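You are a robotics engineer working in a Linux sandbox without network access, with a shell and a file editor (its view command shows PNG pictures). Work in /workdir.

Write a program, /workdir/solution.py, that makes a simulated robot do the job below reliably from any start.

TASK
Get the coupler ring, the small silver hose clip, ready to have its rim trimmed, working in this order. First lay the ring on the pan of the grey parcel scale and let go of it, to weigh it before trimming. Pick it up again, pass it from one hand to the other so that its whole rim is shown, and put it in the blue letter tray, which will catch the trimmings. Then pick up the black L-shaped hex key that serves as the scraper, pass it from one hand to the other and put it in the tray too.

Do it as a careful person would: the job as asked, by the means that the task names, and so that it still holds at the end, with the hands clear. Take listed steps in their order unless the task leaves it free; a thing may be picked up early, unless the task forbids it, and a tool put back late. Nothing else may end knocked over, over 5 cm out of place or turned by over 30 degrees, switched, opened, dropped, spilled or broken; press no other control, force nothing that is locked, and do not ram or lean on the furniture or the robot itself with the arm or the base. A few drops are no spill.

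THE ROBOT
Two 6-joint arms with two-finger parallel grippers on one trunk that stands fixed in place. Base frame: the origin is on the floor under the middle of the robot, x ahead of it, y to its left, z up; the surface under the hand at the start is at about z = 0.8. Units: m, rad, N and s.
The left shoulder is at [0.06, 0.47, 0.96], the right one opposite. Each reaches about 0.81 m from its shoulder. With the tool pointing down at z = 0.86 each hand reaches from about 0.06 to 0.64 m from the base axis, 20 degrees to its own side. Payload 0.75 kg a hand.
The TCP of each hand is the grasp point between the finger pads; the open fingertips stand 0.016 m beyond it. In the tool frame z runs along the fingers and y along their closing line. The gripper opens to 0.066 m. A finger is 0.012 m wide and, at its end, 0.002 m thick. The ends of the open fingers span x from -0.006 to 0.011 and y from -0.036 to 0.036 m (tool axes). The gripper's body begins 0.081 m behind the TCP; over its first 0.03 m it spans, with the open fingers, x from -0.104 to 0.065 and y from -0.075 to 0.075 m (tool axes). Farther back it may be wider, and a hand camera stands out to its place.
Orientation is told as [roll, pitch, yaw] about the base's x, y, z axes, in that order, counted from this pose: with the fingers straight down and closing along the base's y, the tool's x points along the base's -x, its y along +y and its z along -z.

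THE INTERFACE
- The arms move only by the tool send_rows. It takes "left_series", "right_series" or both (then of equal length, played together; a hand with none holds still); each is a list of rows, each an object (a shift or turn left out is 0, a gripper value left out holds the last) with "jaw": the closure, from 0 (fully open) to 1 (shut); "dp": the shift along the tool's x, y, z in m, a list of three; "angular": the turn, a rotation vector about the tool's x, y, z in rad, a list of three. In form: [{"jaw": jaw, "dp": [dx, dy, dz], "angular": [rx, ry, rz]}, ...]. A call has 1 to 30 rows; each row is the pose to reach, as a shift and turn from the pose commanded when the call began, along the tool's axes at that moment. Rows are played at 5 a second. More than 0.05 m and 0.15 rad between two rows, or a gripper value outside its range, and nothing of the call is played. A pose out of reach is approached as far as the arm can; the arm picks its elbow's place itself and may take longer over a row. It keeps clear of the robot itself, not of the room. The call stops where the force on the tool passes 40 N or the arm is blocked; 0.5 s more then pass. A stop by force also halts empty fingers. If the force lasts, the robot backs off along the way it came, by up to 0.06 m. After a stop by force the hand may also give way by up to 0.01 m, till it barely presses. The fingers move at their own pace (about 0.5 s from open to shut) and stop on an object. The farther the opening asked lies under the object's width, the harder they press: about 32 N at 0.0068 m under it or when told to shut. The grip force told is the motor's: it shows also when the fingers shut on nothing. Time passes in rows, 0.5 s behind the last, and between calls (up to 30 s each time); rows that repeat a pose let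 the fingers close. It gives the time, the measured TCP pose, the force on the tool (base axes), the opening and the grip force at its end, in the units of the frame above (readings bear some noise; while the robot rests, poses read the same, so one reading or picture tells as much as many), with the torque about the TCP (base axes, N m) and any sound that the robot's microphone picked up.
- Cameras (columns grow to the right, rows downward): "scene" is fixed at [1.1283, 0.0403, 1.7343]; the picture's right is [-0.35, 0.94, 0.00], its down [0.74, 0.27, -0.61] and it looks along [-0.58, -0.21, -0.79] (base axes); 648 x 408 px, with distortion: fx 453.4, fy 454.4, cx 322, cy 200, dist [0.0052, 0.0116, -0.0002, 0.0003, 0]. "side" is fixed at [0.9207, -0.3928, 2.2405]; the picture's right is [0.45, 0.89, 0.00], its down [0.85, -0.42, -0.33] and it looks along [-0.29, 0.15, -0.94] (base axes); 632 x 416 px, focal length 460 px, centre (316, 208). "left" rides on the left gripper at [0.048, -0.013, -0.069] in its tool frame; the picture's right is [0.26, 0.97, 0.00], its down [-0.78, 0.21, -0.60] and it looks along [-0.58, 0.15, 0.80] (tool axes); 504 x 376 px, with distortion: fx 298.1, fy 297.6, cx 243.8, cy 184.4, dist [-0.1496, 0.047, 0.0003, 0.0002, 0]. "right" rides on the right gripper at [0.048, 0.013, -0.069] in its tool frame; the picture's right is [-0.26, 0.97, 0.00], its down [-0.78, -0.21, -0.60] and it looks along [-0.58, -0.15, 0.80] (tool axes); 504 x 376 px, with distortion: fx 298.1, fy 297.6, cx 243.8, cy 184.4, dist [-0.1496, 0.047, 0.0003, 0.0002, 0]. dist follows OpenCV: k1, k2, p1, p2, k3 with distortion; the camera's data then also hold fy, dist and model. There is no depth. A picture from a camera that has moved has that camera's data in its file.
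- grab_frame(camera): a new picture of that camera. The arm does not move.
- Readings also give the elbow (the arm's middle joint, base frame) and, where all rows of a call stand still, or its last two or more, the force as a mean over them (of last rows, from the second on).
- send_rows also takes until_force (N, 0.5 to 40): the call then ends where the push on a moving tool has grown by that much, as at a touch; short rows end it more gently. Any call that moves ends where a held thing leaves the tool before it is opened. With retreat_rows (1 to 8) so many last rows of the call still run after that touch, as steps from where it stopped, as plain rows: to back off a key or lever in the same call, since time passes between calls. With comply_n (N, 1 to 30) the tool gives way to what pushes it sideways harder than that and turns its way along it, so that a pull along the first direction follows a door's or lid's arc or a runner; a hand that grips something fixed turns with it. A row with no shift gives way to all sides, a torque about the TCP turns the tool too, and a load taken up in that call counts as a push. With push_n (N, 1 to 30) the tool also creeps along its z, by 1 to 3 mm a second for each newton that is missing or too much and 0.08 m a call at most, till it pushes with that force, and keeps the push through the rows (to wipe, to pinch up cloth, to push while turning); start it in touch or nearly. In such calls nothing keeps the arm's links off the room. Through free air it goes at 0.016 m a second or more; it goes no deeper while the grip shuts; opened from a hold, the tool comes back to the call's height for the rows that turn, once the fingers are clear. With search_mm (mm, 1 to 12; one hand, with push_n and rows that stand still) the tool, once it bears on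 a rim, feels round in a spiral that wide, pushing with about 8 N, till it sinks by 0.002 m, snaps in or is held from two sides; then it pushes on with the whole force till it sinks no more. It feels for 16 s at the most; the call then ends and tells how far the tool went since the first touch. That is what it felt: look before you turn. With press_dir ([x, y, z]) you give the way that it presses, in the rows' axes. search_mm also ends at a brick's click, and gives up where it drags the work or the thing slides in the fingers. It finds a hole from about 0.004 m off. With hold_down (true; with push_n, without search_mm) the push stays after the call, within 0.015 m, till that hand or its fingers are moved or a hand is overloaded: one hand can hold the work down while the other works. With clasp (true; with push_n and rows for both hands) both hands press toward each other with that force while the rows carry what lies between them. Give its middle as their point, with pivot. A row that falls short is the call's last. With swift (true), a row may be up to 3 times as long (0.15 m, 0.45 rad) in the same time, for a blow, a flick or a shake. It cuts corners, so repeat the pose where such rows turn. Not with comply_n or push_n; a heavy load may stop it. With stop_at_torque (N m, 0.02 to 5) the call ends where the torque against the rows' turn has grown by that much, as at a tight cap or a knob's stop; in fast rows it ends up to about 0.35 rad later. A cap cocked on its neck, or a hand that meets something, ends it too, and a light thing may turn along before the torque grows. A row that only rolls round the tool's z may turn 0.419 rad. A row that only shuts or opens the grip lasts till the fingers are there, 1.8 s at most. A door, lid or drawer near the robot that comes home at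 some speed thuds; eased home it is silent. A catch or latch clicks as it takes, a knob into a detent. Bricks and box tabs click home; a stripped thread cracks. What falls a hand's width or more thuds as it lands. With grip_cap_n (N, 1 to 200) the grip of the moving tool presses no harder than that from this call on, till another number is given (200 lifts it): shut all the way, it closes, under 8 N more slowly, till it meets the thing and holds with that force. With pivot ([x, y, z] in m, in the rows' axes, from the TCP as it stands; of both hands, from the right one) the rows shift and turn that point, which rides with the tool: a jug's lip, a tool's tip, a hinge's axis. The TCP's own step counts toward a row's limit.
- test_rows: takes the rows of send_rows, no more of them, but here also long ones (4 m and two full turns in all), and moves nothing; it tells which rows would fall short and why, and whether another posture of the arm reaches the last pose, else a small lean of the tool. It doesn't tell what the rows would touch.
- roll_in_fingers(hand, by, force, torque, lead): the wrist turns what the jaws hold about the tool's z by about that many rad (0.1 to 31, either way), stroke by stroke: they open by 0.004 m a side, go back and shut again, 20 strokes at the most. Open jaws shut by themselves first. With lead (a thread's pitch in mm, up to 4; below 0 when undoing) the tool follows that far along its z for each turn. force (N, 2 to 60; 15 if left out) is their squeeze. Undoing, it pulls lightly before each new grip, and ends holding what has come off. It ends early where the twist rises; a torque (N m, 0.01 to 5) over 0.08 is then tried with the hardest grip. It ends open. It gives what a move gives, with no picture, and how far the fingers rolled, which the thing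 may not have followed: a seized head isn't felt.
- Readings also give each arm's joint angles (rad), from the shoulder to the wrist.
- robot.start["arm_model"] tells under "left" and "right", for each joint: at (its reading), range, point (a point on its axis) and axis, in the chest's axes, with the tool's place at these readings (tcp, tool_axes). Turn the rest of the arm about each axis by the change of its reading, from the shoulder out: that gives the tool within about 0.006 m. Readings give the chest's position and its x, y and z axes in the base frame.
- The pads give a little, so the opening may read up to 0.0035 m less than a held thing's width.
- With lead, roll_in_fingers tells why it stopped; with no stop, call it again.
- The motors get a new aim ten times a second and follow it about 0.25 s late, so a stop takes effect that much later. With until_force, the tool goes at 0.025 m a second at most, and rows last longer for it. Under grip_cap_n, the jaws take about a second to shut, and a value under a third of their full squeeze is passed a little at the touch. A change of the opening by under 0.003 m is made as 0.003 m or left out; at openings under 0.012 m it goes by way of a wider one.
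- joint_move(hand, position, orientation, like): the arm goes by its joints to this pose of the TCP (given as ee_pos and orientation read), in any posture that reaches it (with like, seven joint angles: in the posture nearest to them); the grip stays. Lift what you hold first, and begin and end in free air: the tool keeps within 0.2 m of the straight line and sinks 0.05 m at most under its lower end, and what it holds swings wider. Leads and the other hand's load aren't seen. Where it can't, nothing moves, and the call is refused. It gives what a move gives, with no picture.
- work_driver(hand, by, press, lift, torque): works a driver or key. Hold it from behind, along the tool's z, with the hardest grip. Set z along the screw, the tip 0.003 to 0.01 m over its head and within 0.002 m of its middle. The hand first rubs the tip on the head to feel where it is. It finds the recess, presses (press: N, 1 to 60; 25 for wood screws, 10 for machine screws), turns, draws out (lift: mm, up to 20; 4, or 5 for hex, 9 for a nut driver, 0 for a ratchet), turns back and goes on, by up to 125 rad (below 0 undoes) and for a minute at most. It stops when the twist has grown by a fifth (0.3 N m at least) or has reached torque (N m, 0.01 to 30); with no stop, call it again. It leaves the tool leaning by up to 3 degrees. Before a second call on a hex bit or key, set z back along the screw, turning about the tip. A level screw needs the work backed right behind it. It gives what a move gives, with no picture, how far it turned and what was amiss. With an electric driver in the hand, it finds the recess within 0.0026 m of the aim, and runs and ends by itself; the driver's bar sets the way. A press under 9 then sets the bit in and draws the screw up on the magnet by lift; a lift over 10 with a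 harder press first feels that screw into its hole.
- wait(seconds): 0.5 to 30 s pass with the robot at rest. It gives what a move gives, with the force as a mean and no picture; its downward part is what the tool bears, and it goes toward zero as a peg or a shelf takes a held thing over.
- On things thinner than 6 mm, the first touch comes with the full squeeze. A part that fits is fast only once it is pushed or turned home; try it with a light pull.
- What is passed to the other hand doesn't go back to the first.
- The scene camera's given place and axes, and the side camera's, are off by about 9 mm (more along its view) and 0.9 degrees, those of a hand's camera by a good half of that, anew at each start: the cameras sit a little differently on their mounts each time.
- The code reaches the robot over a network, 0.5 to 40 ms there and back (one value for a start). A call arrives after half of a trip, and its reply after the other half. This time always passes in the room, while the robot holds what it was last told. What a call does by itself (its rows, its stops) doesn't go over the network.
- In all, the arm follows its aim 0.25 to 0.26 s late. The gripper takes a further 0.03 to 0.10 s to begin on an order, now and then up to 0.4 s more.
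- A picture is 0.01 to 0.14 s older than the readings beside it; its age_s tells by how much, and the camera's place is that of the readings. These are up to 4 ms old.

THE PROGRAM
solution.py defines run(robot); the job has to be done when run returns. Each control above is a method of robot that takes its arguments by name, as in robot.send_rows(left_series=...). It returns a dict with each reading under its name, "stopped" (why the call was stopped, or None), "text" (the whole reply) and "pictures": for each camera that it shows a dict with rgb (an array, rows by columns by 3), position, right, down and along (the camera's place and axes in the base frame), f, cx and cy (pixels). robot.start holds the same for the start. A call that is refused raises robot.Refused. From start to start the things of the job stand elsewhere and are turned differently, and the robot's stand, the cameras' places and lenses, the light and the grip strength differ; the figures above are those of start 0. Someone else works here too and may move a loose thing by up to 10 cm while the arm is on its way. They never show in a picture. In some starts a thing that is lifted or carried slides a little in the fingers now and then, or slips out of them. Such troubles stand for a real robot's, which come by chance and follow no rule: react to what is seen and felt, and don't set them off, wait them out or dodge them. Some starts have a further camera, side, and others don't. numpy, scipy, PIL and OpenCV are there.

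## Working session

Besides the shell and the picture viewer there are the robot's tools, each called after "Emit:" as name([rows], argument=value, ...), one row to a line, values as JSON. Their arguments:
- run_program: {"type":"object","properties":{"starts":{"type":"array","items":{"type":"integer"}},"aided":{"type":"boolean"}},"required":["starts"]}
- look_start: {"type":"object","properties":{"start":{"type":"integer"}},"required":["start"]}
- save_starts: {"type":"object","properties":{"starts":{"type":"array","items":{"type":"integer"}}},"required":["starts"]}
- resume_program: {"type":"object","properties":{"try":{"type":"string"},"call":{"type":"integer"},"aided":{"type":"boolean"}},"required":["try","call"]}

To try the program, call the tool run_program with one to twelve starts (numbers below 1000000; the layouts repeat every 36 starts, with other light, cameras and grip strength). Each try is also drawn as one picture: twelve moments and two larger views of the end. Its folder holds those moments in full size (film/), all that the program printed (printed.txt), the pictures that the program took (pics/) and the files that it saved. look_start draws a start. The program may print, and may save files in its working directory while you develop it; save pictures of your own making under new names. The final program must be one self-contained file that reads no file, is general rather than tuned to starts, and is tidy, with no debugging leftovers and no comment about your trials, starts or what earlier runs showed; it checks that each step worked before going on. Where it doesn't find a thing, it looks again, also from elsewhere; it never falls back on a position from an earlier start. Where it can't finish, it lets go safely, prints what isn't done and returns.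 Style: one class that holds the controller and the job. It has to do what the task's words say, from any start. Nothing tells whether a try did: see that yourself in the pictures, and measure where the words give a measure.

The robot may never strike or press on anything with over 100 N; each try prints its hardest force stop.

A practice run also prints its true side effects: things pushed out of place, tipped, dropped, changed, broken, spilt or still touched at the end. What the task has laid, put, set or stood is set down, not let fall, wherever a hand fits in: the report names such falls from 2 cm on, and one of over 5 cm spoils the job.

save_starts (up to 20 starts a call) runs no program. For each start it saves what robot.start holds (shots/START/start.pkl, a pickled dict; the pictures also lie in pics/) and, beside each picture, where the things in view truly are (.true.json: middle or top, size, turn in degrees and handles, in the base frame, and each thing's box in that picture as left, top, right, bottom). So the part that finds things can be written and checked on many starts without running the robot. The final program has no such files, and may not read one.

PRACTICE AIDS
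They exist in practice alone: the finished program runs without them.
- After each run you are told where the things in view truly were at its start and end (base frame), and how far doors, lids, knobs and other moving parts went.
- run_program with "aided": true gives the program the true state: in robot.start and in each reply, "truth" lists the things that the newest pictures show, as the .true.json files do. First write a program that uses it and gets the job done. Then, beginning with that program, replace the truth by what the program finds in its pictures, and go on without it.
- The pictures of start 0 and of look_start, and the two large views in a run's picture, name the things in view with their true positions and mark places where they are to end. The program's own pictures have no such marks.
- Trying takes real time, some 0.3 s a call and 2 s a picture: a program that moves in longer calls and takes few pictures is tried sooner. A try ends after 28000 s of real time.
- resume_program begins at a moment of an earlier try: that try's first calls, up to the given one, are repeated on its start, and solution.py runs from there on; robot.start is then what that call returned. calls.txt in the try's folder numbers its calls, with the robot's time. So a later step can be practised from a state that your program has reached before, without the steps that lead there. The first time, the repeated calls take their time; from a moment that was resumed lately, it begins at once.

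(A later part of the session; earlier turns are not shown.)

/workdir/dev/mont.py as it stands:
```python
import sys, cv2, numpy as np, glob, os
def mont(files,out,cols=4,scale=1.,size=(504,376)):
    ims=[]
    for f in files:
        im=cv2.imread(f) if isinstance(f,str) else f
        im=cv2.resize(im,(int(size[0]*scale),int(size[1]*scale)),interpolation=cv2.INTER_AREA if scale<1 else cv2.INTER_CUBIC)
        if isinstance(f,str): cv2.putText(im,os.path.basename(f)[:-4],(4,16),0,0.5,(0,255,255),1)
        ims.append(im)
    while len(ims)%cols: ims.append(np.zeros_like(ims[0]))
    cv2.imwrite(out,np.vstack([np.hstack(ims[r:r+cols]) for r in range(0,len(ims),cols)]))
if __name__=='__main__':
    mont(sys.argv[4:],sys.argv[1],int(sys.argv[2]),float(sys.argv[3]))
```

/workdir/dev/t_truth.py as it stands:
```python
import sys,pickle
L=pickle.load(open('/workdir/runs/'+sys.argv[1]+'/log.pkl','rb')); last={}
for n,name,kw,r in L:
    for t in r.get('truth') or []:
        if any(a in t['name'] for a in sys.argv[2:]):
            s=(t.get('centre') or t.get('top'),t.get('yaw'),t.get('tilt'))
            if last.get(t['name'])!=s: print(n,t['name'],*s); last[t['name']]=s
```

Emit:
run_program(starts=[43,59,60,49,79,85,86,92,95,96,97,101], aided=true)

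```text
start 43: the program ran to its end; ended at 350 s after 224 calls; force stops 0; side effects: none; picture: runs/018_start43/film.png
truly, at the start (base frame, m): hose clip middle [0.412, 0.233, 0.806], turned -65.0 degrees; parcel scale pan top [0.343, -0.064, 0.818], turned -90.0 degrees; rack letter tray top [0.683, 0.157, 0.804], turned -115.0 degrees; hex key middle [0.345, 0.114, 0.802], turned -126.0 degrees; parcel scale middle [0.325, -0.064, 0.809], turned -90.0 degrees; parcel scale tare button middle [0.239, -0.119, 0.819], slid to -0.0 (shut 0.0, open 0.002)
truly, at the end (base frame, m): hose clip middle [0.607, 0.151, 0.809], turned 8.0 degrees; parcel scale pan top [0.342, -0.065, 0.818], turned -90.0 degrees; rack letter tray top [0.686, 0.151, 0.804], turned -115.0 degrees; hex key middle [0.623, 0.216, 0.806], turned -29.0 degrees; parcel scale tare button middle [0.238, -0.12, 0.819], slid to -0.0 (shut 0.0, open 0.002); parcel scale middle [0.324, -0.065, 0.809], turned -90.0 degrees
truly, parts that move: parcel scale tare button slides from 0 (shut) to 2 (open) mm: -0 at the start, -0 to -0 on the way, -0 at the end; station stop button slides from 0 (shut) to 4 (open) mm: -0 at the start, -0 to -0 on the way, -0 at the end; station start button slides from 0 (shut) to 4 (open) mm: -0 at the start, -0 to -0 on the way, -0 at the end; station emergency stop slides from 0 (shut) to 7 (open) mm: 0 at the start, 0 to 0 on the way, 0 at the end
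32 Trouble in weighing the ring: the ring slipped out of the left hand

start 59: the program ran to its end; ended at 315 s after 204 calls; force stops 0; side effects: none; picture: runs/018_start59/film.png
truly, at the start (base frame, m): hose clip middle [0.296, 0.239, 0.806], turned 132.0 degrees; parcel scale pan top [0.393, -0.012, 0.818], turned -90.0 degrees; rack letter tray top [0.712, 0.11, 0.804], turned -158.0 degrees; hex key middle [0.447, 0.151, 0.802], turned -157.0 degrees; parcel scale tare button middle [0.289, -0.067, 0.819], slid to -0.0 (shut 0.0, open 0.002); parcel scale middle [0.375, -0.012, 0.809], turned -90.0 degrees; letter tray middle [0.712, 0.11, 0.832], turned -158.0 degrees
truly, at the end (base frame, m): hose clip middle [0.626, 0.195, 0.809], turned 156.0 degrees; parcel scale pan top [0.393, -0.012, 0.818], turned -90.0 degrees; rack letter tray top [0.719, 0.104, 0.804], turned -158.0 degrees; hex key middle [0.608, 0.183, 0.806], turned 110.0 degrees; parcel scale tare button middle [0.289, -0.067, 0.819], slid to -0.0 (shut 0.0, open 0.002)
truly, parts that move: parcel scale tare button slides from 0 (shut) to 2 (open) mm: -0 at the start, -0 to -0 on the way, -0 at the end; main switch turns from 0 (shut) to 90 (open) degrees: 90 at the start, 90 to 90 on the way, 90 at the end; direction switch turns from 0 (shut) to 90 (open) degrees: 0 at the start, 0 to 0 on the way, 0 at the end; station start button slides from 0 (shut) to 4 (open) mm: -0 at the start, -0 to -0 on the way, -0 at the end

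start 60: the program ran to its end; ended at 342 s after 213 calls; force stops 0; side effects: none; picture: runs/018_start60/film.png
truly, at the start (base frame, m): hose clip middle [0.23, 0.15, 0.806], turned 172.0 degrees; parcel scale pan top [0.343, -0.068, 0.818], turned -90.0 degrees; rack letter tray top [0.665, 0.168, 0.804], turned 116.0 degrees; hex key middle [0.367, 0.089, 0.802], turned 159.0 degrees; parcel scale middle [0.325, -0.068, 0.809], turned -90.0 degrees; parcel scale tare button middle [0.239, -0.123, 0.819], slid to -0.0 (shut 0.0, open 0.002)
truly, at the end (base frame, m): hose clip middle [0.629, 0.187, 0.809], turned -147.0 degrees; parcel scale pan top [0.345, -0.067, 0.818], turned -90.0 degrees; rack letter tray top [0.665, 0.166, 0.804], turned 116.0 degrees; hex key middle [0.552, 0.13, 0.806], turned -28.0 degrees; parcel scale tare button middle [0.241, -0.122, 0.819], slid to -0.0 (shut 0.0, open 0.002); parcel scale middle [0.327, -0.067, 0.809], turned -90.0 degrees
truly, parts that move: parcel scale tare button slides from 0 (shut) to 2 (open) mm: -0 at the start, -0 to -0 on the way, -0 at the end; direction switch turns from 0 (shut) to 90 (open) degrees: 0 at the start, 0 to 0 on the way, 0 at the end; main switch turns from 0 (shut) to 90 (open) degrees: 90 at the start, 90 to 90 on the way, 90 at the end
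57 Trouble in passing the ring and putting it in the tray: the ring is no longer where it was
143 Trouble in passing the key and putting it in the tray: the key slipped out of the right hand

start 49: the program ran to its end; ended at 391 s after 257 calls; force stops 0; side effects: none; picture: runs/018_start49/film.png
truly, at the start (base frame, m): hose clip middle [0.246, 0.017, 0.806], turned 51.0 degrees; parcel scale pan top [0.372, -0.32, 0.818], turned -90.0 degrees; rack letter tray top [0.71, -0.23, 0.804], turned -123.0 degrees; hex key middle [0.235, -0.15, 0.802], turned 78.0 degrees; parcel scale tare button middle [0.268, -0.375, 0.819], slid to -0.0 (shut 0.0, open 0.002); parcel scale middle [0.354, -0.32, 0.809], turned -90.0 degrees
truly, at the end (base frame, m): hose clip middle [0.632, -0.236, 0.809], turned 118.0 degrees; parcel scale pan top [0.372, -0.32, 0.818], turned -90.0 degrees; rack letter tray top [0.706, -0.227, 0.804], turned -123.0 degrees; hex key middle [0.614, -0.188, 0.806], turned 60.0 degrees; parcel scale tare button middle [0.268, -0.375, 0.819], slid to -0.0 (shut 0.0, open 0.002); parcel scale middle [0.354, -0.32, 0.809], turned -90.0 degrees
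truly, parts that move: parcel scale tare button slides from 0 (shut) to 2 (open) mm: -0 at the start, -0 to -0 on the way, -0 at the end; station emergency stop slides from 0 (shut) to 7 (open) mm: 0 at the start, 0 to 0 on the way, 0 at the end; station stop button slides from 0 (shut) to 4 (open) mm: -0 at the start, -0 to -0 on the way, -0 at the end; station start button slides from 0 (shut) to 4 (open) mm: -0 at the start, -0 to -0 on the way, -0 at the end; direction switch turns from 0 (shut) to 90 (open) degrees: 0 at the start, 0 to 0 on the way, 0 at the end
61 Trouble in passing the ring and putting it in the tray: the ring is no longer where it was

start 79: the program ran to its end; ended at 317 s after 211 calls; force stops 0; side effects: none; picture: runs/018_start79/film.png
truly, at the start (base frame, m): hose clip middle [0.412, 0.233, 0.806], turned -65.0 degrees; parcel scale pan top [0.343, -0.064, 0.818], turned -90.0 degrees; rack letter tray top [0.683, 0.157, 0.804], turned -115.0 degrees; hex key middle [0.345, 0.114, 0.802], turned -126.0 degrees; parcel scale middle [0.325, -0.064, 0.809], turned -90.0 degrees; parcel scale tare button middle [0.239, -0.119, 0.819], slid to -0.0 (shut 0.0, open 0.002)
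truly, at the end (base frame, m): hose clip middle [0.6, 0.149, 0.809], turned 43.0 degrees; parcel scale pan top [0.343, -0.064, 0.818], turned -90.0 degrees; rack letter tray top [0.686, 0.155, 0.804], turned -115.0 degrees; hex key middle [0.615, 0.198, 0.806], turned -33.0 degrees; parcel scale tare button middle [0.239, -0.119, 0.819], slid to -0.0 (shut 0.0, open 0.002); parcel scale middle [0.325, -0.064, 0.809], turned -90.0 degrees
truly, parts that move: parcel scale tare button slides from 0 (shut) to 2 (open) mm: -0 at the start, -0 to -0 on the way, -0 at the end; station stop button slides from 0 (shut) to 4 (open) mm: -0 at the start, -0 to -0 on the way, -0 at the end; station start button slides from 0 (shut) to 4 (open) mm: -0 at the start, -0 to -0 on the way, -0 at the end; station emergency stop slides from 0 (shut) to 7 (open) mm: 0 at the start, 0 to 0 on the way, 0 at the end; direction switch turns from 0 (shut) to 90 (open) degrees: 0 at the start, 0 to 0 on the way, 0 at the end; main switch turns from 0 (shut) to 90 (open) degrees: 90 at the start, 90 to 90 on the way, 90 at the end

start 85: the program ran to its end; ended at 397 s after 252 calls; force stops 0; side effects: none; picture: runs/018_start85/film.png
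truly, at the start (base frame, m): hose clip middle [0.246, 0.017, 0.806], turned 51.0 degrees; parcel scale pan top [0.372, -0.32, 0.818], turned -90.0 degrees; rack letter tray top [0.71, -0.23, 0.804], turned -123.0 degrees; hex key middle [0.235, -0.15, 0.802], turned 78.0 degrees; parcel scale tare button middle [0.268, -0.375, 0.819], slid to -0.0 (shut 0.0, open 0.002); parcel scale middle [0.354, -0.32, 0.809], turned -90.0 degrees
truly, at the end (base frame, m): hose clip middle [0.59, -0.176, 0.809], turned -89.0 degrees; parcel scale pan top [0.372, -0.32, 0.818], turned -90.0 degrees; rack letter tray top [0.709, -0.232, 0.804], turned -123.0 degrees; hex key middle [0.602, -0.25, 0.806], turned -22.0 degrees; parcel scale tare button middle [0.268, -0.375, 0.819], slid to -0.0 (shut 0.0, open 0.002); parcel scale middle [0.354, -0.32, 0.809], turned -90.0 degrees
truly, parts that move: parcel scale tare button slides from 0 (shut) to 2 (open) mm: -0 at the start, -0 to -0 on the way, -0 at the end; station emergency stop slides from 0 (shut) to 7 (open) mm: 0 at the start, 0 to 0 on the way, 0 at the end; station stop button slides from 0 (shut) to 4 (open) mm: -0 at the start, -0 to -0 on the way, -0 at the end; station start button slides from 0 (shut) to 4 (open) mm: -0 at the start, -0 to -0 on the way, -0 at the end; direction switch turns from 0 (shut) to 90 (open) degrees: 0 at the start, 0 to 0 on the way, 0 at the end

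start 86: the program ran to its end; ended at 346 s after 209 calls; force stops 0; side effects: none; picture: runs/018_start86/film.png
truly, at the start (base frame, m): hose clip middle [0.261, 0.309, 0.806], turned -101.0 degrees; parcel scale pan top [0.343, 0.051, 0.818], turned -90.0 degrees; rack letter tray top [0.707, 0.154, 0.804], turned -124.0 degrees; hex key middle [0.355, 0.216, 0.802], turned -122.0 degrees; parcel scale tare button middle [0.239, -0.004, 0.819], slid to -0.0 (shut 0.0, open 0.002); parcel scale middle [0.325, 0.051, 0.809], turned -90.0 degrees
truly, at the end (base frame, m): hose clip middle [0.644, 0.216, 0.809], turned 67.0 degrees; parcel scale pan top [0.343, 0.052, 0.818], turned -90.0 degrees; rack letter tray top [0.711, 0.152, 0.804], turned -124.0 degrees; hex key middle [0.604, 0.138, 0.806], turned -26.0 degrees; rubber stamp middle [0.55, -0.659, 0.839], turned -82.0 degrees
truly, parts that move: parcel scale tare button slides from 0 (shut) to 2 (open) mm: -0 at the start, -0 to -0 on the way, -0 at the end; direction switch turns from 0 (shut) to 90 (open) degrees: 0 at the start, 0 to 0 on the way, 0 at the end; main switch turns from 0 (shut) to 90 (open) degrees: 90 at the start, 90 to 90 on the way, 90 at the end; station start button slides from 0 (shut) to 4 (open) mm: -0 at the start, -0 to -0 on the way, -0 at the end
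19 Trouble in weighing the ring: the ring is no longer where it was

start 92: the program ran to its end; ended at 376 s after 234 calls; force stops 3, the hardest at 40 N; side effects: none; picture: runs/018_start92/film.png
truly, at the start (base frame, m): hose clip middle [0.443, 0.068, 0.806], turned 133.0 degrees; parcel scale pan top [0.343, -0.199, 0.818], turned -90.0 degrees; rack letter tray top [0.683, -0.154, 0.804], turned -167.0 degrees; hex key middle [0.405, -0.061, 0.802], turned 155.0 degrees; parcel scale middle [0.325, -0.199, 0.809], turned -90.0 degrees; parcel scale tare button middle [0.239, -0.254, 0.819], slid to -0.0 (shut 0.0, open 0.002)
truly, at the end (base frame, m): hose clip middle [0.606, -0.129, 0.809], turned -105.0 degrees; parcel scale pan top [0.343, -0.199, 0.818], turned -90.0 degrees; rack letter tray top [0.68, -0.147, 0.804], turned -166.0 degrees; hex key middle [0.682, -0.268, 0.806], turned 15.0 degrees; parcel scale tare button middle [0.239, -0.254, 0.819], slid to -0.0 (shut 0.0, open 0.002); parcel scale middle [0.325, -0.199, 0.809], turned -90.0 degrees
truly, parts that move: parcel scale tare button slides from 0 (shut) to 2 (open) mm: -0 at the start, -0 to -0 on the way, -0 at the end; station stop button slides from 0 (shut) to 4 (open) mm: -0 at the start, -0 to -0 on the way, -0 at the end; station emergency stop slides from 0 (shut) to 7 (open) mm: 0 at the start, 0 to 0 on the way, 0 at the end
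59 Trouble in passing the ring and putting it in the tray: the ring is no longer where it was

start 95: the program ran to its end; ended at 777 s after 472 calls; force stops 0; side effects: none; picture: runs/018_start95/film.png
truly, at the start (base frame, m): hose clip middle [0.296, 0.239, 0.806], turned 132.0 degrees; parcel scale pan top [0.393, -0.012, 0.818], turned -90.0 degrees; rack letter tray top [0.712, 0.11, 0.804], turned -158.0 degrees; hex key middle [0.447, 0.151, 0.802], turned -157.0 degrees; parcel scale tare button middle [0.289, -0.067, 0.819], slid to -0.0 (shut 0.0, open 0.002); parcel scale middle [0.375, -0.012, 0.809], turned -90.0 degrees
truly, at the end (base frame, m): hose clip middle [0.622, 0.205, 0.809], turned -11.0 degrees; parcel scale pan top [0.393, -0.012, 0.818], turned -90.0 degrees; rack letter tray top [0.711, 0.11, 0.804], turned -157.0 degrees; hex key middle [0.601, 0.15, 0.806], turned -53.0 degrees; parcel scale tare button middle [0.289, -0.067, 0.819], slid to -0.0 (shut 0.0, open 0.002)
truly, parts that move: parcel scale tare button slides from 0 (shut) to 2 (open) mm: -0 at the start, -0 to -0 on the way, -0 at the end; direction switch turns from 0 (shut) to 90 (open) degrees: 0 at the start, 0 to 0 on the way, 0 at the end; station start button slides from 0 (shut) to 4 (open) mm: -0 at the start, -0 to -0 on the way, -0 at the end
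27 Trouble in weighing the ring: the right hand shut to 0.0000 m, so not on the ring
178 Trouble in passing the key and putting it in the tray: the key slipped out of the right hand
213 Trouble in passing the key and putting it in the tray: the left hand doesn't see the key in the other hand
222 Trouble in passing the key and putting it in the tray: the left hand doesn't see the key in the other hand
270 Trouble in passing the key and putting it in the tray: the left hand doesn't see the key in the other hand
284 Trouble in passing the key and putting it in the tray: the left hand doesn't see the key in the other hand
300 Trouble in passing the key and putting it in the tray: the left hand doesn't see the key in the other hand
353 Trouble in passing the key and putting it in the tray: the left hand doesn't see the key in the other hand
369 Trouble in passing the key and putting it in the tray: the left hand doesn't see the key in the other hand
385 Trouble in passing the key and putting it in the tray: the left hand doesn't see the key in the other hand

start 96: the program ran to its end; ended at 330 s after 210 calls; force stops 0; side effects: none; picture: runs/018_start96/film.png
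truly, at the start (base frame, m): hose clip middle [0.23, 0.15, 0.806], turned 172.0 degrees; parcel scale pan top [0.343, -0.068, 0.818], turned -90.0 degrees; rack letter tray top [0.665, 0.168, 0.804], turned 116.0 degrees; hex key middle [0.367, 0.089, 0.802], turned 159.0 degrees; parcel scale middle [0.325, -0.068, 0.809], turned -90.0 degrees; parcel scale tare button middle [0.239, -0.123, 0.819], slid to -0.0 (shut 0.0, open 0.002); letter tray middle [0.665, 0.168, 0.832], turned 116.0 degrees
truly, at the end (base frame, m): hose clip middle [0.619, 0.191, 0.809], turned 123.0 degrees; parcel scale pan top [0.343, -0.068, 0.818], turned -90.0 degrees; rack letter tray top [0.662, 0.163, 0.804], turned 116.0 degrees; hex key middle [0.544, 0.126, 0.806], turned -38.0 degrees; parcel scale tare button middle [0.239, -0.123, 0.819], slid to -0.0 (shut 0.0, open 0.002); parcel scale middle [0.325, -0.068, 0.809], turned -90.0 degrees
truly, parts that move: parcel scale tare button slides from 0 (shut) to 2 (open) mm: -0 at the start, -0 to -0 on the way, -0 at the end; direction switch turns from 0 (shut) to 90 (open) degrees: 0 at the start, 0 to 0 on the way, 0 at the end; station start button slides from 0 (shut) to 4 (open) mm: -0 at the start, -0 to -0 on the way, -0 at the end; main switch turns from 0 (shut) to 90 (open) degrees: 90 at the start, 90 to 90 on the way, 90 at the end; station stop button slides from 0 (shut) to 4 (open) mm: -0 at the start, -0 to -0 on the way, -0 at the end; station emergency stop slides from 0 (shut) to 7 (open) mm: 0 at the start, 0 to 0 on the way, 0 at the end

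start 97: the program ran to its end; ended at 365 s after 221 calls; force stops 5, the hardest at 40 N; side effects: none; picture: runs/018_start97/film.png
truly, at the start (base frame, m): hose clip middle [0.436, 0.087, 0.806], turned -114.0 degrees; parcel scale pan top [0.393, -0.22, 0.818], turned -90.0 degrees; rack letter tray top [0.679, -0.228, 0.804], turned 14.0 degrees; hex key middle [0.424, -0.028, 0.802], turned 129.0 degrees; parcel scale tare button middle [0.289, -0.275, 0.819], slid to -0.0 (shut 0.0, open 0.002); parcel scale middle [0.375, -0.22, 0.809], turned -90.0 degrees
truly, at the end (base frame, m): hose clip middle [0.628, -0.209, 0.809], turned -124.0 degrees; parcel scale pan top [0.393, -0.22, 0.818], turned -90.0 degrees; rack letter tray top [0.676, -0.226, 0.804], turned 14.0 degrees; hex key middle [0.651, -0.311, 0.806], turned 92.0 degrees; parcel scale tare button middle [0.289, -0.275, 0.819], slid to -0.0 (shut 0.0, open 0.002); parcel scale middle [0.375, -0.22, 0.809], turned -90.0 degrees
truly, parts that move: parcel scale tare button slides from 0 (shut) to 2 (open) mm: -0 at the start, -0 to -0 on the way, -0 at the end; station emergency stop slides from 0 (shut) to 7 (open) mm: 0 at the start, 0 to 0 on the way, 0 at the end; station stop button slides from 0 (shut) to 4 (open) mm: -0 at the start, -0 to -0 on the way, -0 at the end; station start button slides from 0 (shut) to 4 (open) mm: -0 at the start, -0 to -0 on the way, -0 at the end

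start 101: the program ran to its end; ended at 472 s after 294 calls; force stops 0; side effects: none; picture: runs/018_start101/film.png
truly, at the start (base frame, m): hose clip middle [0.241, 0.189, 0.806], turned 109.0 degrees; parcel scale pan top [0.343, 0.002, 0.818], turned -90.0 degrees; rack letter tray top [0.729, 0.126, 0.804], turned 57.0 degrees; hex key middle [0.393, 0.286, 0.802], turned -102.0 degrees; parcel scale tare button middle [0.239, -0.053, 0.819], slid to -0.0 (shut 0.0, open 0.002); parcel scale middle [0.325, 0.002, 0.809], turned -90.0 degrees
truly, at the end (base frame, m): hose clip middle [0.658, 0.238, 0.809], turned -160.0 degrees; parcel scale pan top [0.343, 0.002, 0.818], turned -90.0 degrees; rack letter tray top [0.731, 0.131, 0.804], turned 57.0 degrees; hex key middle [0.631, 0.129, 0.806], turned -36.0 degrees; parcel scale tare button middle [0.239, -0.053, 0.819], slid to -0.0 (shut 0.0, open 0.002)
truly, parts that move: parcel scale tare button slides from 0 (shut) to 2 (open) mm: -0 at the start, -0 to -0 on the way, -0 at the end; main switch turns from 0 (shut) to 90 (open) degrees: 90 at the start, 90 to 90 on the way, 90 at the end; direction switch turns from 0 (shut) to 90 (open) degrees: 0 at the start, 0 to 0 on the way, 0 at the end; station start button slides from 0 (shut) to 4 (open) mm: -0 at the start, -0 to -0 on the way, -0 at the end; station stop button slides from 0 (shut) to 4 (open) mm: -0 at the start, -0 to -0 on the way, -0 at the end; station emergency stop slides from 0 (shut) to 7 (open) mm: 0 at the start, 0 to 0 on the way, 0 at the end
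190 Trouble in passing the key and putting it in the tray: the key slipped out of the left hand
```

```bash
cd /workdir; sed -n '/Done: passing the ring/,$p' runs/018_start95/dbg.txt | cut -c1-170 | grep -v "box \|survey"; for s in 60 49 92; do echo == $s; grep -B6 -A4 "no longer" runs/018_start$s/dbg.txt | cut -c1-170 | grep -v "box now\|survey"; done
```

```text
Done: passing the ring and putting it in the tray
[127] t212 find key
  [129] sight key q 0.78 sup 0.92 shown 1.00 at [0.436 0.138 0.799] off [ 29. -22.  -3.]
[129] t215 pick_up left key
  [131] look_closer key sup 0.91 shown 1.00 moved [ 2.8  5.3 -4. ] rot [1. 1. 1.] hturn 1
  [133] look_closer key sup 0.91 shown 0.94 moved [-1.5  3.2 -0.5] rot [-0.  1.  0.] hturn 0
  [136] look_closer key sup 0.90 shown 0.63 moved [3.8 3.5 2.8] rot [ 1. -0.  0.] hturn 0
  [143] touched, off goal mm [ 0.5  0.  -3.8] tilt 0
  [144] grasp w 0.0048 in hand [58.5  0.  14.1]
[145] t236 set_aside left key right
  place cost 5.2 tilt 4 at [ 0.377 -0.026  0.839]
  [153] touched, off goal mm [ 0.4  0.3 -5.5] tilt 4
[155] t251 find key
  [158] sight key q 1.87 sup 0.93 shown 1.00 at [ 0.383 -0.025  0.819] off [ 5. -8. -2.]
[158] t256 pick_up right key
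  [161] look_closer key sup 0.91 shown 1.00 moved [ -6.1   6.  -11.7] rot [ 0.  1. -7.] hturn -7
  [163] look_closer key sup 0.90 shown 1.00 moved [ 6.7 -2.8 -7. ] rot [ 0.  3. -1.] hturn -1
  [166] look_closer key sup 0.86 shown 0.67 moved [-5.3  6.1  0.8] rot [ 0.  1. -0.] hturn -0
  [168] look_closer key sup 0.83 shown 0.69 moved [-3.4  1.   1.5] rot [0. 1. 0.] hturn 0
  [174] touched, off goal mm [-0.8  1.6  0.5] tilt 0
  [175] grasp w 0.0044 in hand [20.5 -0.  13.8]
   !! call 176 send_rows stopped in row 6 (right hand): the held thing left the tool; the commanded pose is now the measured one |  []
Trouble in passing the key and putting it in the tray: the key slipped out of the right hand
[178] t285 recover 
[180] t288 find key
  [183] sight key q 0.90 sup 0.91 shown 1.00 at [ 0.367 -0.013  0.825] off [-6.  9.  5.]
[183] t291 pick_up right key
  [185] look_closer key sup 0.90 shown 1.00 moved [  3.1 -11.2 -12.1] rot [ 1.  2. -1.] hturn -1
  [187] look_closer key sup 0.88 shown 1.00 moved [ 6.7  1.  -6. ] rot [ 0.  1. -2.] hturn -2
  [190] look_closer key sup 0.89 shown 0.67 moved [1.6 1.6 4.1] rot [ 0.  7. -0.] hturn -0
  [192] look_closer key sup 0.81 shown 0.67 moved [-8.2  2.8  1.4] rot [0. 0. 1.] hturn 1
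  [199] touched, off goal mm [-0.8  1.1  0.8] tilt 0
  [200] grasp w 0.0044 in hand [20.5 -0.  14. ]
[202] t313 hand_over right key
  [208] watch key sup 0.48 shown 1.00 moved [-26.1   6.3 -39.8] rot [-1.  0.  4.] hturn 4
  [210] watch key sup 0.50 shown 1.00 moved [-2.  -5.5 -6.9] rot [-1. -0. -0.] hturn -0
  [213] watch key sup 0.37 shown 0.86 moved [ 3.9 15.4  7.9] rot [-3.  0.  0.] hturn 0
Trouble in passing the key and putting it in the tray: the left hand doesn't see the key in the other hand
[213] t339 recover 
[215] t342 hand_over right key
  [222] watch key sup 0.41 shown 1.00 moved [-27.8   4.4 -28.9] rot [ 0. -0.  4.] hturn 4
Trouble in passing the key and putting it in the tray: the left hand doesn't see the key in the other hand
[222] t357 recover 
[224] t366 set_aside right key right
  place cost 0.4 tilt 0 at [ 0.453 -0.15   0.817]
  [238] touched, off goal mm [1.  0.  0.7] tilt 0
[240] t389 find key
  [243] sight key q 1.52 sup 0.91 shown 1.00 at [ 0.485 -0.12   0.802] off [-2. 17. -0.]
[243] t392 pick_up right key
  [245] look_closer key sup 0.89 shown 1.00 moved [ 1.6 -8.5 -3.8] rot [ 2. -1. -2.] hturn -2
  [247] look_closer key sup 0.92 shown 1.00 moved [ 8.  -4.4 -5.3] rot [3. 1. 0.] hturn 0
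  [250] look_closer key sup 0.88 shown 0.69 moved [-1.  -0.6 -1.6] rot [ 1.  1. -0.] hturn -0
  [257] touched, off goal mm [ 3.  -0.2  3.4] tilt 0
  [258] grasp w 0.0044 in hand [20.5 -0.  13.9]
[259] t410 hand_over right key
  [265] watch key sup 0.49 shown 1.00 moved [-25.5  12.2 -23.8] rot [-0.  0.  5.] hturn 5
  [267] watch key sup 0.49 shown 1.00 moved [-1.  -8.2 -0.8] rot [-0.  0.  0.] hturn 0
  [270] watch key sup 0.40 shown 0.91 moved [1.  6.5 0.1] rot [ 0.  0. -0.] hturn -0
Trouble in passing the key and putting it in the tray: the left hand doesn't see the key in the other hand
[270] t435 recover 
[272] t439 hand_over right key
  [279] watch key sup 0.48 shown 1.00 moved [-25.8  10.2 -25.5] rot [ 1. -0.  5.] hturn 5
  [281] watch key sup 0.50 shown 1.00 moved [-1.1 -3.4 -0.5] rot [0. 1. 0.] hturn 0
  [284] watch key sup 0.36 shown 0.92 moved [ 2.2  9.4 -2.5] rot [ 1.  0. -0.] hturn -0
Trouble in passing the key and putting it in the tray: the left hand doesn't see the key in the other hand
[284] t465 recover 
[286] t469 hand_over right key
  [293] watch key sup 0.48 shown 1.00 moved [-25.4  13.  -24.4] rot [0. 0. 5.] hturn 5
  [295] watch key sup 0.49 shown 1.00 moved [-1.2 -5.6 -1.9] rot [0. 0. 0.] hturn 0
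  [298] watch key sup 0.53 shown 0.93 moved [ 0.5 -3.3 -5.7] rot [ 0. -0. -1.] hturn -1
  [300] watch key sup 0.38 shown 0.93 moved [-1.5  4.2  2.6] rot [ 0.  0. -0.] hturn -0
Trouble in passing the key and putting it in the tray: the left hand doesn't see the key in the other hand
[300] t498 recover 
[302] t502 set_aside right key right
  place cost 0.4 tilt 0 at [ 0.453 -0.15   0.817]
  [316] touched, off goal mm [-1.6 -1.2  1.2] tilt 0
[318] t525 find key
  [321] sight key q 1.51 sup 0.91 shown 1.00 at [ 0.475 -0.121  0.803] off [-10.  18.   0.]
[321] t528 pick_up right key
  [323] look_closer key sup 0.91 shown 1.00 moved [ 1.7 -9.5 -5.1] rot [ 2. -1. -3.] hturn -3
  [325] look_closer key sup 0.92 shown 1.00 moved [ 8.1 -4.2 -5.1] rot [ 2.  1. -0.] hturn -0
  [328] look_closer key sup 0.87 shown 0.70 moved [-1.7 -0.5 -1.6] rot [ 1.  0. -0.] hturn -0
  [335] touched, off goal mm [ 1.8 -0.   3.4] tilt 0
  [336] grasp w 0.0044 in hand [20.5 -0.  14. ]
[337] t546 hand_over right key
  [343] watch key sup 0.51 shown 1.00 moved [-25.6  10.2 -25.8] rot [ 1. -0.  3.] hturn 3
  [345] watch key sup 0.48 shown 1.00 moved [ 1.  -1.5  2.1] rot [ 1.  0. -0.] hturn -0
  [348] watch key sup 0.62 shown 0.91 moved [-1.1 -4.2 -1.5] rot [-1. -0.  1.] hturn 1
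  [350] watch key sup 0.47 shown 0.92 moved [-2.6 -0.7  2.1] rot [ 1. -0. -0.] hturn -0
  [353] watch key sup 0.38 shown 0.91 moved [1.  2.9 1.8] rot [-0.  0.  0.] hturn 0
Trouble in passing the key and putting it in the tray: the left hand doesn't see the key in the other hand
[353] t576 recover 
[355] t579 hand_over right key
  [362] watch key sup 0.50 shown 1.00 moved [-24.6  14.3 -25.6] rot [-0.  0.  3.] hturn 3
  [364] watch key sup 0.50 shown 1.00 moved [ 0.6 -1.3  0. ] rot [ 1. -0. -0.] hturn -0
  [367] watch key sup 0.58 shown 0.92 moved [-1.6 -3.1 -2.7] rot [ 1. -0.  0.] hturn 0
  [369] watch key sup 0.43 shown 0.93 moved [-1.5  2.2  0.8] rot [ 0.  0. -0.] hturn -0
Trouble in passing the key and putting it in the tray: the left hand doesn't see the key in the other hand
[369] t608 recover 
[371] t611 hand_over right key
  [378] watch key sup 0.50 shown 1.00 moved [-24.1  17.7 -23.5] rot [0. 0. 3.] hturn 3
  [380] watch key sup 0.48 shown 1.00 moved [ 0.9 -2.9 -1.2] rot [ 1. -0. -0.] hturn -0
  [383] watch key sup 0.58 shown 0.94 moved [-1.9 -4.8 -6.5] rot [ 1. -0.  0.] hturn 0
  [385] watch key sup 0.42 shown 0.93 moved [-1.9  1.2  0.6] rot [-1.  0. -0.] hturn -0
Trouble in passing the key and putting it in the tray: the left hand doesn't see the key in the other hand
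[385] t640 recover 
[387] t644 set_aside right key right
  place cost 0.4 tilt 0 at [ 0.453 -0.15   0.817]
  [401] touched, off goal mm [0.  0.9 1.3] tilt 0
[403] t667 find key
  [406] sight key q 1.52 sup 0.91 shown 1.00 at [ 0.477 -0.119  0.802] off [-9. 17. -0.]
[406] t670 pick_up right key
  [408] look_closer key sup 0.91 shown 1.00 moved [ 3.9 -7.4 -6.1] rot [ 1.  1. -2.] hturn -2
  [410] look_closer key sup 0.92 shown 1.00 moved [ 5.1 -5.3 -5. ] rot [ 2.  1. -0.] hturn -0
  [413] look_closer key sup 0.92 shown 0.69 moved [ 1.8  0.1 -1.8] rot [ 0.  2. -0.] hturn -0
  [420] touched, off goal mm [1.8 1.3 3.5] tilt 0
  [421] grasp w 0.0044 in hand [20.5 -0.  13.5]
[422] t689 hand_over right key
  [428] watch key sup 0.49 shown 1.00 moved [-26.4   6.7 -23.9] rot [-1. -0.  6.] hturn 6
  [430] watch key sup 0.45 shown 1.00 moved [-0.9 -5.5 -6.2] rot [ 1. -1.  0.] hturn 0
  [433] watch key sup 0.65 shown 0.85 moved [2.3 8.  7.7] rot [ 1.  0. -1.] hturn -1
  [435] watch key sup 0.50 shown 0.91 moved [-0.8  2.9  4.7] rot [1. 0. 0.] hturn 0
  [438] watch key sup 0.50 shown 0.92 moved [0.  0.9 2.4] rot [0. 0. 0.] hturn 0
  [441] watch key sup 0.49 shown 0.91 moved [0.4 0.6 1.2] rot [-0.  0.  0.] hturn 0
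  [442] grasp w 0.0048 in hand [55.8 -1.2 -3.1]
[446] t729 put left key tray
  place cost 9.9 tilt 16 at [0.616 0.154 0.822]
  [457] touched, off goal mm [-0.7  0.2  1.2] tilt 16
[459] t747 find key
  [463] sight key q 1.56 sup 0.85 shown 1.00 at [0.615 0.134 0.804] off [  7. -14.  -2.]
Done: passing the key and putting it in the tray
[463] t754 find ring
  [465] sight ring q 0.83 sup 0.52 shown 1.00 at [0.625 0.187 0.809] off [-1. -0.  2.]
[465] t756 find key
  [470] sight key q 1.62 sup 0.81 shown 1.00 at [0.612 0.138 0.806] off [-3.  4.  2.]
Done: checking the tray
calls 472 cpu 149 lag {'left': [[0.0, 38.0, 20.0, 7.0, 5.0, 4.0], [-7.0, 22.0, 2.0, 2.0, -2.0, -3.0]], 'right': [[4.0, 29.0, 12.0, 11.0, 6.0, 3.0], [1.0, 13.0, -4.0, -6.0
== 60
[50] t83 pick_up right ring
  [54] look_closer ring sup 0.68 shown 1.00 moved [ 6.8 -3.7  1.8] rot [ 0. -1. -0.] hturn -0
  [54] box scale sup 0.77 shown 0.50 at [ 0.319 -0.065  0.797] tilt 1.5
  [57] look_closer ring sup 0.09 shown 1.00 moved [ 2.4 -3.2  3.3] rot [ 0.  0. -0.] hturn 112
Trouble in passing the ring and putting it in the tray: the ring is no longer where it was
[57] t106 recover 
[58] t108 find ring
  [60] sight ring q 0.73 sup 0.76 shown 1.00 at [ 0.351 -0.08   0.818] off [ 47. -24.  -8.]
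  [60] box scale sup 0.75 shown 0.65 at [ 0.32  -0.067  0.796] tilt 1.8
== 49
[57] t85 pick_up right ring
  [59] look_closer ring sup 0.72 shown 1.00 moved [ 3.7 -2.5 -6.3] rot [-1. -0. -0.] hturn -4
  [59] box scale sup 0.67 shown 0.53 at [ 0.343 -0.322  0.796] tilt 1.9
  [61] look_closer ring sup 0.12 shown 1.00 moved [-3.7 14.9 -2. ] rot [-0.  0.  0.] hturn -116
Trouble in passing the ring and putting it in the tray: the ring is no longer where it was
[61] t94 recover 
[62] t96 find ring
  [64] sight ring q 1.28 sup 0.73 shown 0.94 at [ 0.381 -0.283  0.827] off [18. 46.  9.]
  [64] box scale sup 0.56 shown 0.54 at [ 0.342 -0.316  0.8  ] tilt 0.7
== 92
[52] t88 pick_up left ring
  [57] look_closer ring sup 0.70 shown 1.00 moved [ 5.6 15.5 -1.6] rot [-0. -1. -1.] hturn -1
  [57] box scale sup 0.94 shown 0.64 at [ 0.324 -0.201  0.798] tilt 2.9
  [59] look_closer ring sup 0.12 shown 1.00 moved [ 0.6 -8.9 22. ] rot [-0. -0. -0.] hturn -0
Trouble in passing the ring and putting it in the tray: the ring is no longer where it was
[59] t104 recover 
[61] t107 find ring
  [65] sight ring q 0.27 sup 0.36 shown 1.00 at [ 0.525 -0.12   0.842] off [200.  58.  20.]
  [67] sight ring q 0.11 sup 0.32 shown 1.00 at [ 0.407 -0.137  0.806] off [-118.  -17.  -36.]
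```

```bash
cd /workdir; python3 dev/mont.py v/a.png 4 0.78 runs/018_start95/ov_{208,210,213,265,267,270,298,300,348,350,353,441}.jpg; sed -n '/\[59\] t104/,/Done: passing the ring/p' runs/018_start92/dbg.txt | cut -c1-150 | head -30; python3 dev/t_truth.py 018_start92 | head -20; python3 dev/t_truth.py 018_start60 | head
```

```text
[59] t104 recover 
[61] t107 find ring
  [65] sight ring q 0.27 sup 0.36 shown 1.00 at [ 0.525 -0.12   0.842] off [200.  58.  20.]
  [67] sight ring q 0.11 sup 0.32 shown 1.00 at [ 0.407 -0.137  0.806] off [-118.  -17.  -36.]
  [70] sight ring q 0.25 sup 0.37 shown 1.00 at [ 0.501 -0.153  0.846] off [175.  26.  23.]
  [72] sight ring q 0.43 sup 0.50 shown 1.00 at [ 0.256 -0.222  0.827] off [-69. -43.   5.]
  [72] box scale sup 0.80 shown 0.79 at [ 0.328 -0.224  0.798] tilt 0.8
[72] t132 survey right tray
    box now [ 0.688 -0.156]
[72] t132 pick_up left ring
  [76] look_closer ring sup 0.57 shown 1.00 moved [ 3.1 16.2  0.3] rot [ 1. -0. -0.] hturn -0
  [76] box scale sup 0.94 shown 0.61 at [ 0.334 -0.2    0.799] tilt 1.1
  [78] look_closer ring sup 0.64 shown 1.00 moved [-0.8 -0.7  0. ] rot [1. 0. 0.] hturn 0
  [80] look_closer ring sup 0.66 shown 1.00 moved [-0.3 -0.7  0.6] rot [ 0. -1. -0.] hturn 4
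  [88] touched, off goal mm [ 1.3 -1.2  2.3] tilt 35
  [89] grasp w 0.0406 in hand [ 3.5  0.  12.7]
   !! call 92 send_rows stopped in row 4 (left hand): the force on the tool passed its limit at 40 N (the readings are from after the stop); the comma
  [95] look_at_hold ring sup 0.79 shown 0.78 moved [-0.5  1.5 -2.5] rot [ 1. -0.  0.] hturn -4
[95] t163 hand_over left ring
  [98] look_at_hold ring sup 0.68 shown 0.81 moved [ 0.1 -0.  -0.3] rot [-0. -0. -0.] hturn -0
  [102] watch ring sup 0.65 shown 1.00 moved [-3.4  1.6  6.4] rot [-2.  1. -0.] hturn -0
  [104] watch ring sup 0.66 shown 1.00 moved [ 2.7 -1.1  0.2] rot [-1. -1. -0.] hturn -0
  [106] watch ring sup 0.68 shown 1.00 moved [ 2.2  0.6 -0.7] rot [-1. -0. -0.] hturn -0
  [108] watch ring sup 0.67 shown 1.00 moved [-0.  -0.3  0.7] rot [-0. -0. -0.] hturn -0
  [109] grasp w 0.0406 in hand [ 5.   1.  10.1]
[113] t195 put right ring tray
  place cost 5.1 tilt 24 at [ 0.606 -0.139  0.823]
  [117] look_at_hold ring sup 0.65 shown 0.77 moved [ 0.5 -0.8 -0.5] rot [1. 0. 0.] hturn -4
  [128] touched, off goal mm [-0.5 -0.  -2.9] tilt 24
[132] t217 find ring
```

View /workdir/v/a.png

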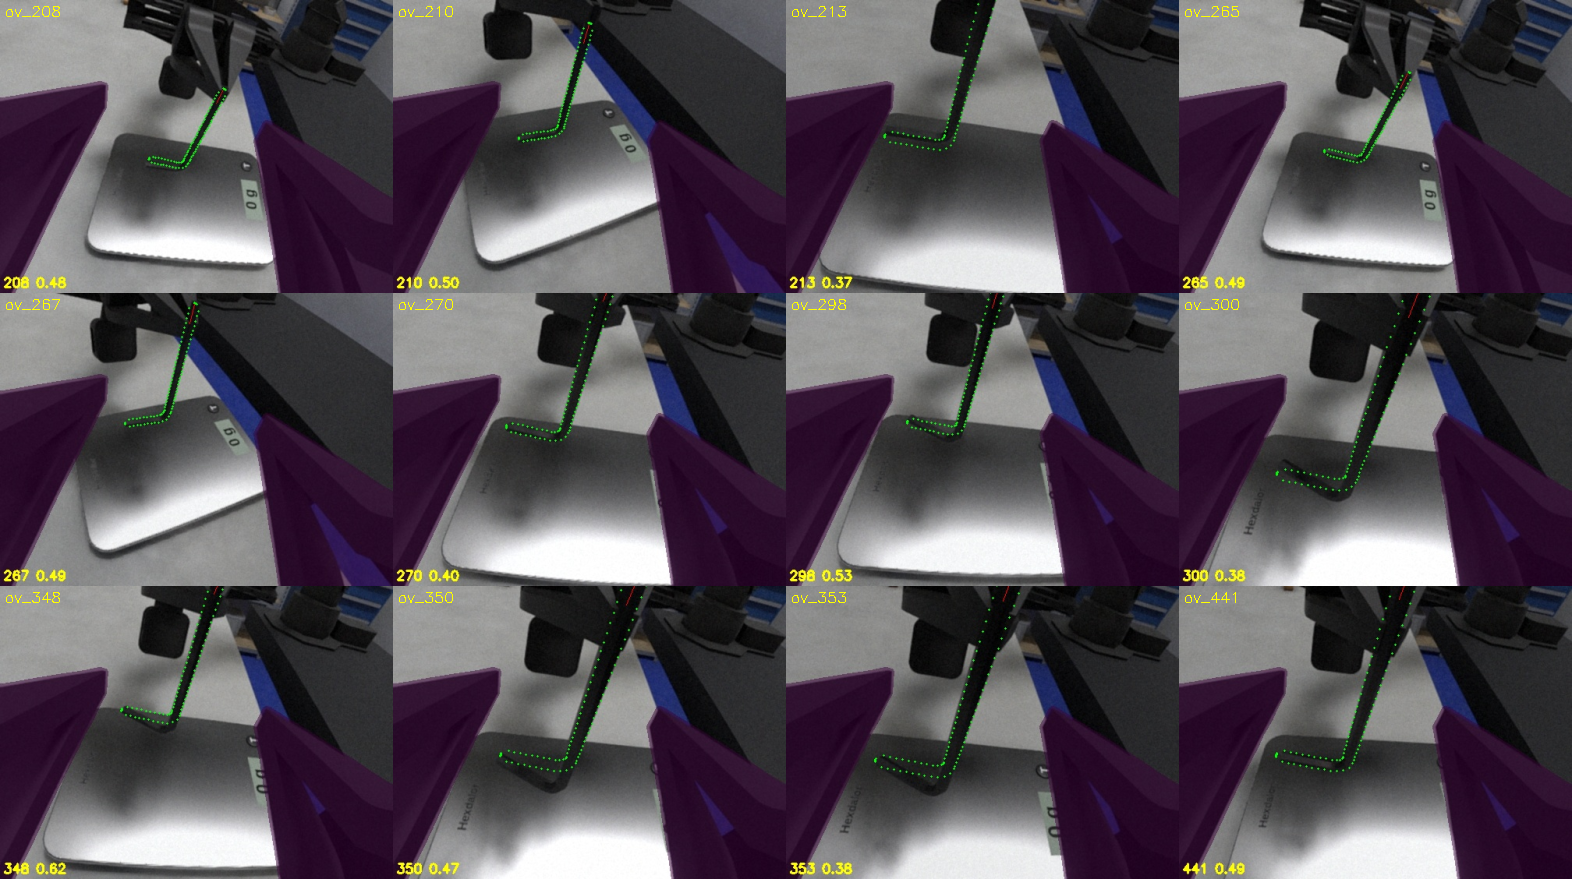

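```bash
cd /workdir; cat src/a_kinematics.py | sed -n 1,95p; for d in runs/01[678]_start*; do s=${d##*start}; echo "$((s%36)) $(grep 'watch key' $d/dbg.txt | awk '{printf "%s ", $5}' | cut -c1-40) | $(grep 'watch ring' $d/dbg.txt | awk '{printf "%s ", $5}'| cut -c1-30)"; done | sort -n
```

```text
# ---------------------------------------------------------------- the arms
# Joint angles: waist, upper arm's rise, elbow, forearm roll, wrist bend, hand roll.

def wrist_vector(hand, poses):
    return poses[..., :3, 3] - WRIST_TO_TCP * poses[..., :3, 2] - SHOULDER[hand]


def stretch_of(hand, poses):
    return np.linalg.norm(wrist_vector(hand, poses), axis=-1)


def joints_for(hand, poses):
    """Joint angles, elbow up, for one tool pose or many."""
    def angle_about(axis, start, end):
        return np.arctan2((np.cross(start, end) * axis).sum(-1), (start * end).sum(-1))

    wrist, fingers = wrist_vector(hand, poses), poses[..., :3, 2]
    waist = np.arctan2(wrist[..., 1], wrist[..., 0])
    rise = np.arcsin(unit(wrist)[..., 2])
    length = np.clip(np.linalg.norm(wrist, axis=-1), 0.05, UPPER_ARM + FOREARM - 1e-6)
    upper = rise + np.arccos((UPPER_ARM ** 2 + length ** 2 - FOREARM ** 2) / (2 * UPPER_ARM * length))
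    fore = rise - np.arccos((FOREARM ** 2 + length ** 2 - UPPER_ARM ** 2) / (2 * FOREARM * length))
    forearm = np.stack([np.cos(waist) * np.cos(fore), np.sin(waist) * np.cos(fore), np.sin(fore)], -1)
    hinge = unit(np.cross(forearm, fingers))
    return np.stack([waist, upper, fore - upper, angle_about(forearm, np.cross(UP, wrist), hinge),
                     np.arccos(np.clip((forearm * fingers).sum(-1), -1, 1)),
                     angle_about(fingers, hinge, poses[..., :3, 1])], -1)


def pose_for(hand, joints):
    waist, upper, elbow, forearm_roll, bend, roll = joints
    upper_arm = turn(z=waist) @ turn(y=-upper)
    forearm = upper_arm @ turn(y=-elbow)
    tool = forearm @ turn(x=forearm_roll) @ turn(y=bend + np.pi / 2) @ turn(z=roll)
    wrist = SHOULDER[hand] + UPPER_ARM * upper_arm[:, 0] + FOREARM * forearm[:, 0]
    return pose_of(wrist + WRIST_TO_TCP * tool[:, 2], tool)


def pulled_in(hand, pose, stretch=MAX_STRETCH):
    """The pose, drawn level towards the shoulder as far as the arm needs to reach it."""
    wrist = wrist_vector(hand, pose)
    level = wrist * [1, 1, 0]
    over = np.linalg.norm(level) - np.sqrt(max(stretch ** 2 - wrist[2] ** 2, 0.0))
    return shifted(pose, -unit(level) * max(over, 0.0))


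def tool_rotation(heading, tilt=0.0, lean=0.0):
    """Fingers down with the camera behind them, tilted towards the heading, leant to its left."""
    return turn(z=heading) @ turn(y=-tilt) @ turn(x=lean) @ FINGERS_DOWN


def strain(hand, poses):
    """The cost of tool poses near or past the arm's limits."""
    joints = joints_for(hand, poses)
    stretch = stretch_of(hand, poses)
    return (excess(stretch - EASY_STRETCH, 0.012) + excess(stretch - 0.599, 0.0007) + excess(0.27 - stretch, 0.01)
            + excess(np.abs(joints[..., 3]) - 2.2, 0.1) + excess(np.abs(joints[..., 5]) - 2.6, 0.06)
            + excess(joints[..., 4] - 2.0, 0.03) + excess(0.35 - joints[..., 4], 0.04))


def joint_path(hand, start, goal):
    """Joint angles along the way: straight if the tool turns little, else evenly in the joints."""
    share = np.linspace(0, 1, 61)[:, None]
    if angle_between(start, goal) > 0.35 or distance(start, goal) > 0.2:
        return joints_for(hand, start) * (1 - share) + joints_for(hand, goal) * share
    turns = Rotation.from_rotvec(share * rotation_vector(goal[:3, :3] @ start[:3, :3].T)).as_matrix()
    return joints_for(hand, pose_of(start[:3, 3] * (1 - share) + goal[:3, 3] * share, turns @ start[:3, :3]))


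def rows_along(start, poses):
    """Poses for the rows that follow a dense way from the start, slowing down towards its end."""
    rows = [start]
    for pose in poses:
        left = distance(pose, poses[-1]) + 0.3 * angle_between(pose, poses[-1])
        size = max(distance(pose, rows[-1]) / 0.03, angle_between(pose, rows[-1]) / 0.09)
        if size > np.clip(left / 0.08, 0.4, 1) or pose is poses[-1]:
            step, parts = np.linalg.inv(rows[-1]) @ pose, int(size / 1.6) + 1
            rows += [rows[-1] @ pose_of(step[:3, 3] * share, turn(*rotation_vector(step[:3, :3]) * share))
                     for share in np.arange(1, parts + 1) / parts]
    return rows[1:]


def finger_points(opening):
    """Points on the fingers' surfaces, in the tool frame; the first four are the tips."""
    return np.array([[x, side * (opening / 2 + 0.002 + 0.43 * back), TIP_Z - back]
                     for back in (0, 0.015, 0.03, 0.045) for side in (-1, 1)
                     for x in (PAD_X[0] - 0.35 * back, PAD_X[1] + 0.2 * back)])


BODY_POINTS = np.vstack([grid([-0.03, 0.03], span(0.075, 0.015), [-0.081]),
                         grid([-0.104, -0.085, -0.065, 0.048, 0.065], [-0.022, 0, 0.022], [-0.081]),
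                         grid([-0.104, 0.065], [-0.022, 0.022], [-0.111]),
                         grid([0.04, 0.056], [-0.02, 0, 0.02], [-0.062])])

1 0.84 0.80 0.59 0.71 0.72  | 0.58 0.55 0.58 
2 0.83 0.88 0.89 0.81 0.83  | 0.69 0.70 0.64 
3 0.65 0.73 0.63 0.76  | 0.60 0.57 0.57 0.58 0.56 
7  | 0.57 0.60 0.56 
7 0.55 0.78 0.74 0.82 0.81 0.83  | 0.54 0.62 0.56 
7 0.62 0.77 0.63 0.70 0.71 0.72  | 0.56 0.60 0.54 
8 0.84 0.78 0.78 0.84  | 0.57 0.62 0.62 0.63 
9 0.62 0.77 0.63 0.73  | 0.64 0.65 0.65 
13 0.63 0.77 0.63 0.75  | 0.66 0.65 0.64 
13 0.71 0.79 0.64 0.74  | 0.55 0.59 0.56 
13 0.71 0.80 0.62 0.75  | 0.56 0.55 0.56 
14 0.55 0.82 0.56 0.63  | 0.60 0.59 0.62 
14 0.62 0.78 0.68 0.75 0.75  | 0.64 0.59 0.55 
20 0.57 0.80 0.73 0.86  | 0.66 0.69 0.63 
20 0.58 0.76 0.63 0.74  | 0.65 0.66 0.68 0.67 
23 0.46 0.49 0.55 0.57 0.58  | 0.60 0.63 0.64 0.64 
23 0.48 0.50 0.37 0.41 0.49 0.49 0.40 0.48  | 0.55 0.61 0.61 0.62 
23 0.52 0.65 0.47 0.66 0.64  | 0.68 0.65 0.65 0.66 
24 0.71 0.73 0.56 0.78 0.85  | 0.61 0.67 0.64 0.67 
24 0.73 0.77 0.79 0.61 0.71  | 0.62 0.58 0.62 0.64 
24 0.81 0.79 0.54 0.81 0.80  | 0.59 0.61 0.57 
25 0.59 0.76 0.71 0.78  | 0.69 0.65 0.64 0.65 
25 0.61 0.78 0.62 0.77  | 0.70 0.70 0.67 
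26 0.69 0.75 0.69 0.71 0.69  | 0.55 0.59 0.58 0.59 
27 0.72 0.76 0.62 0.76  | 0.65 0.70 0.70 
28 0.87 0.80 0.60 0.73 0.74  | 0.52 0.71 0.67 0.63 0.65 
29 0.72 0.78 0.69 0.71 0.70 0.70  | 0.56 0.62 0.62 
29 0.75 0.76 0.68 0.68  | 0.57 0.64 0.68 0.69 
30 0.58 0.77 0.61 0.75  | 0.57 0.60 0.55 
31 0.81 0.76 0.61 0.73 0.70 0.69  | 0.66 0.74 0.70 0.71 
32 0.56 0.78 0.56 0.71 0.69  | 0.56 0.63 0.61 0.56 
33 0.58 0.84 0.70 0.78 0.85  | 0.68 0.72 0.64 0.67 
34 0.50 0.73 0.83 0.85 0.84  | 0.55 0.62 0.63 0.66 0.64 
35 0.71 0.58 0.72 0.75 0.75  | 0.58 0.61 0.61 
```

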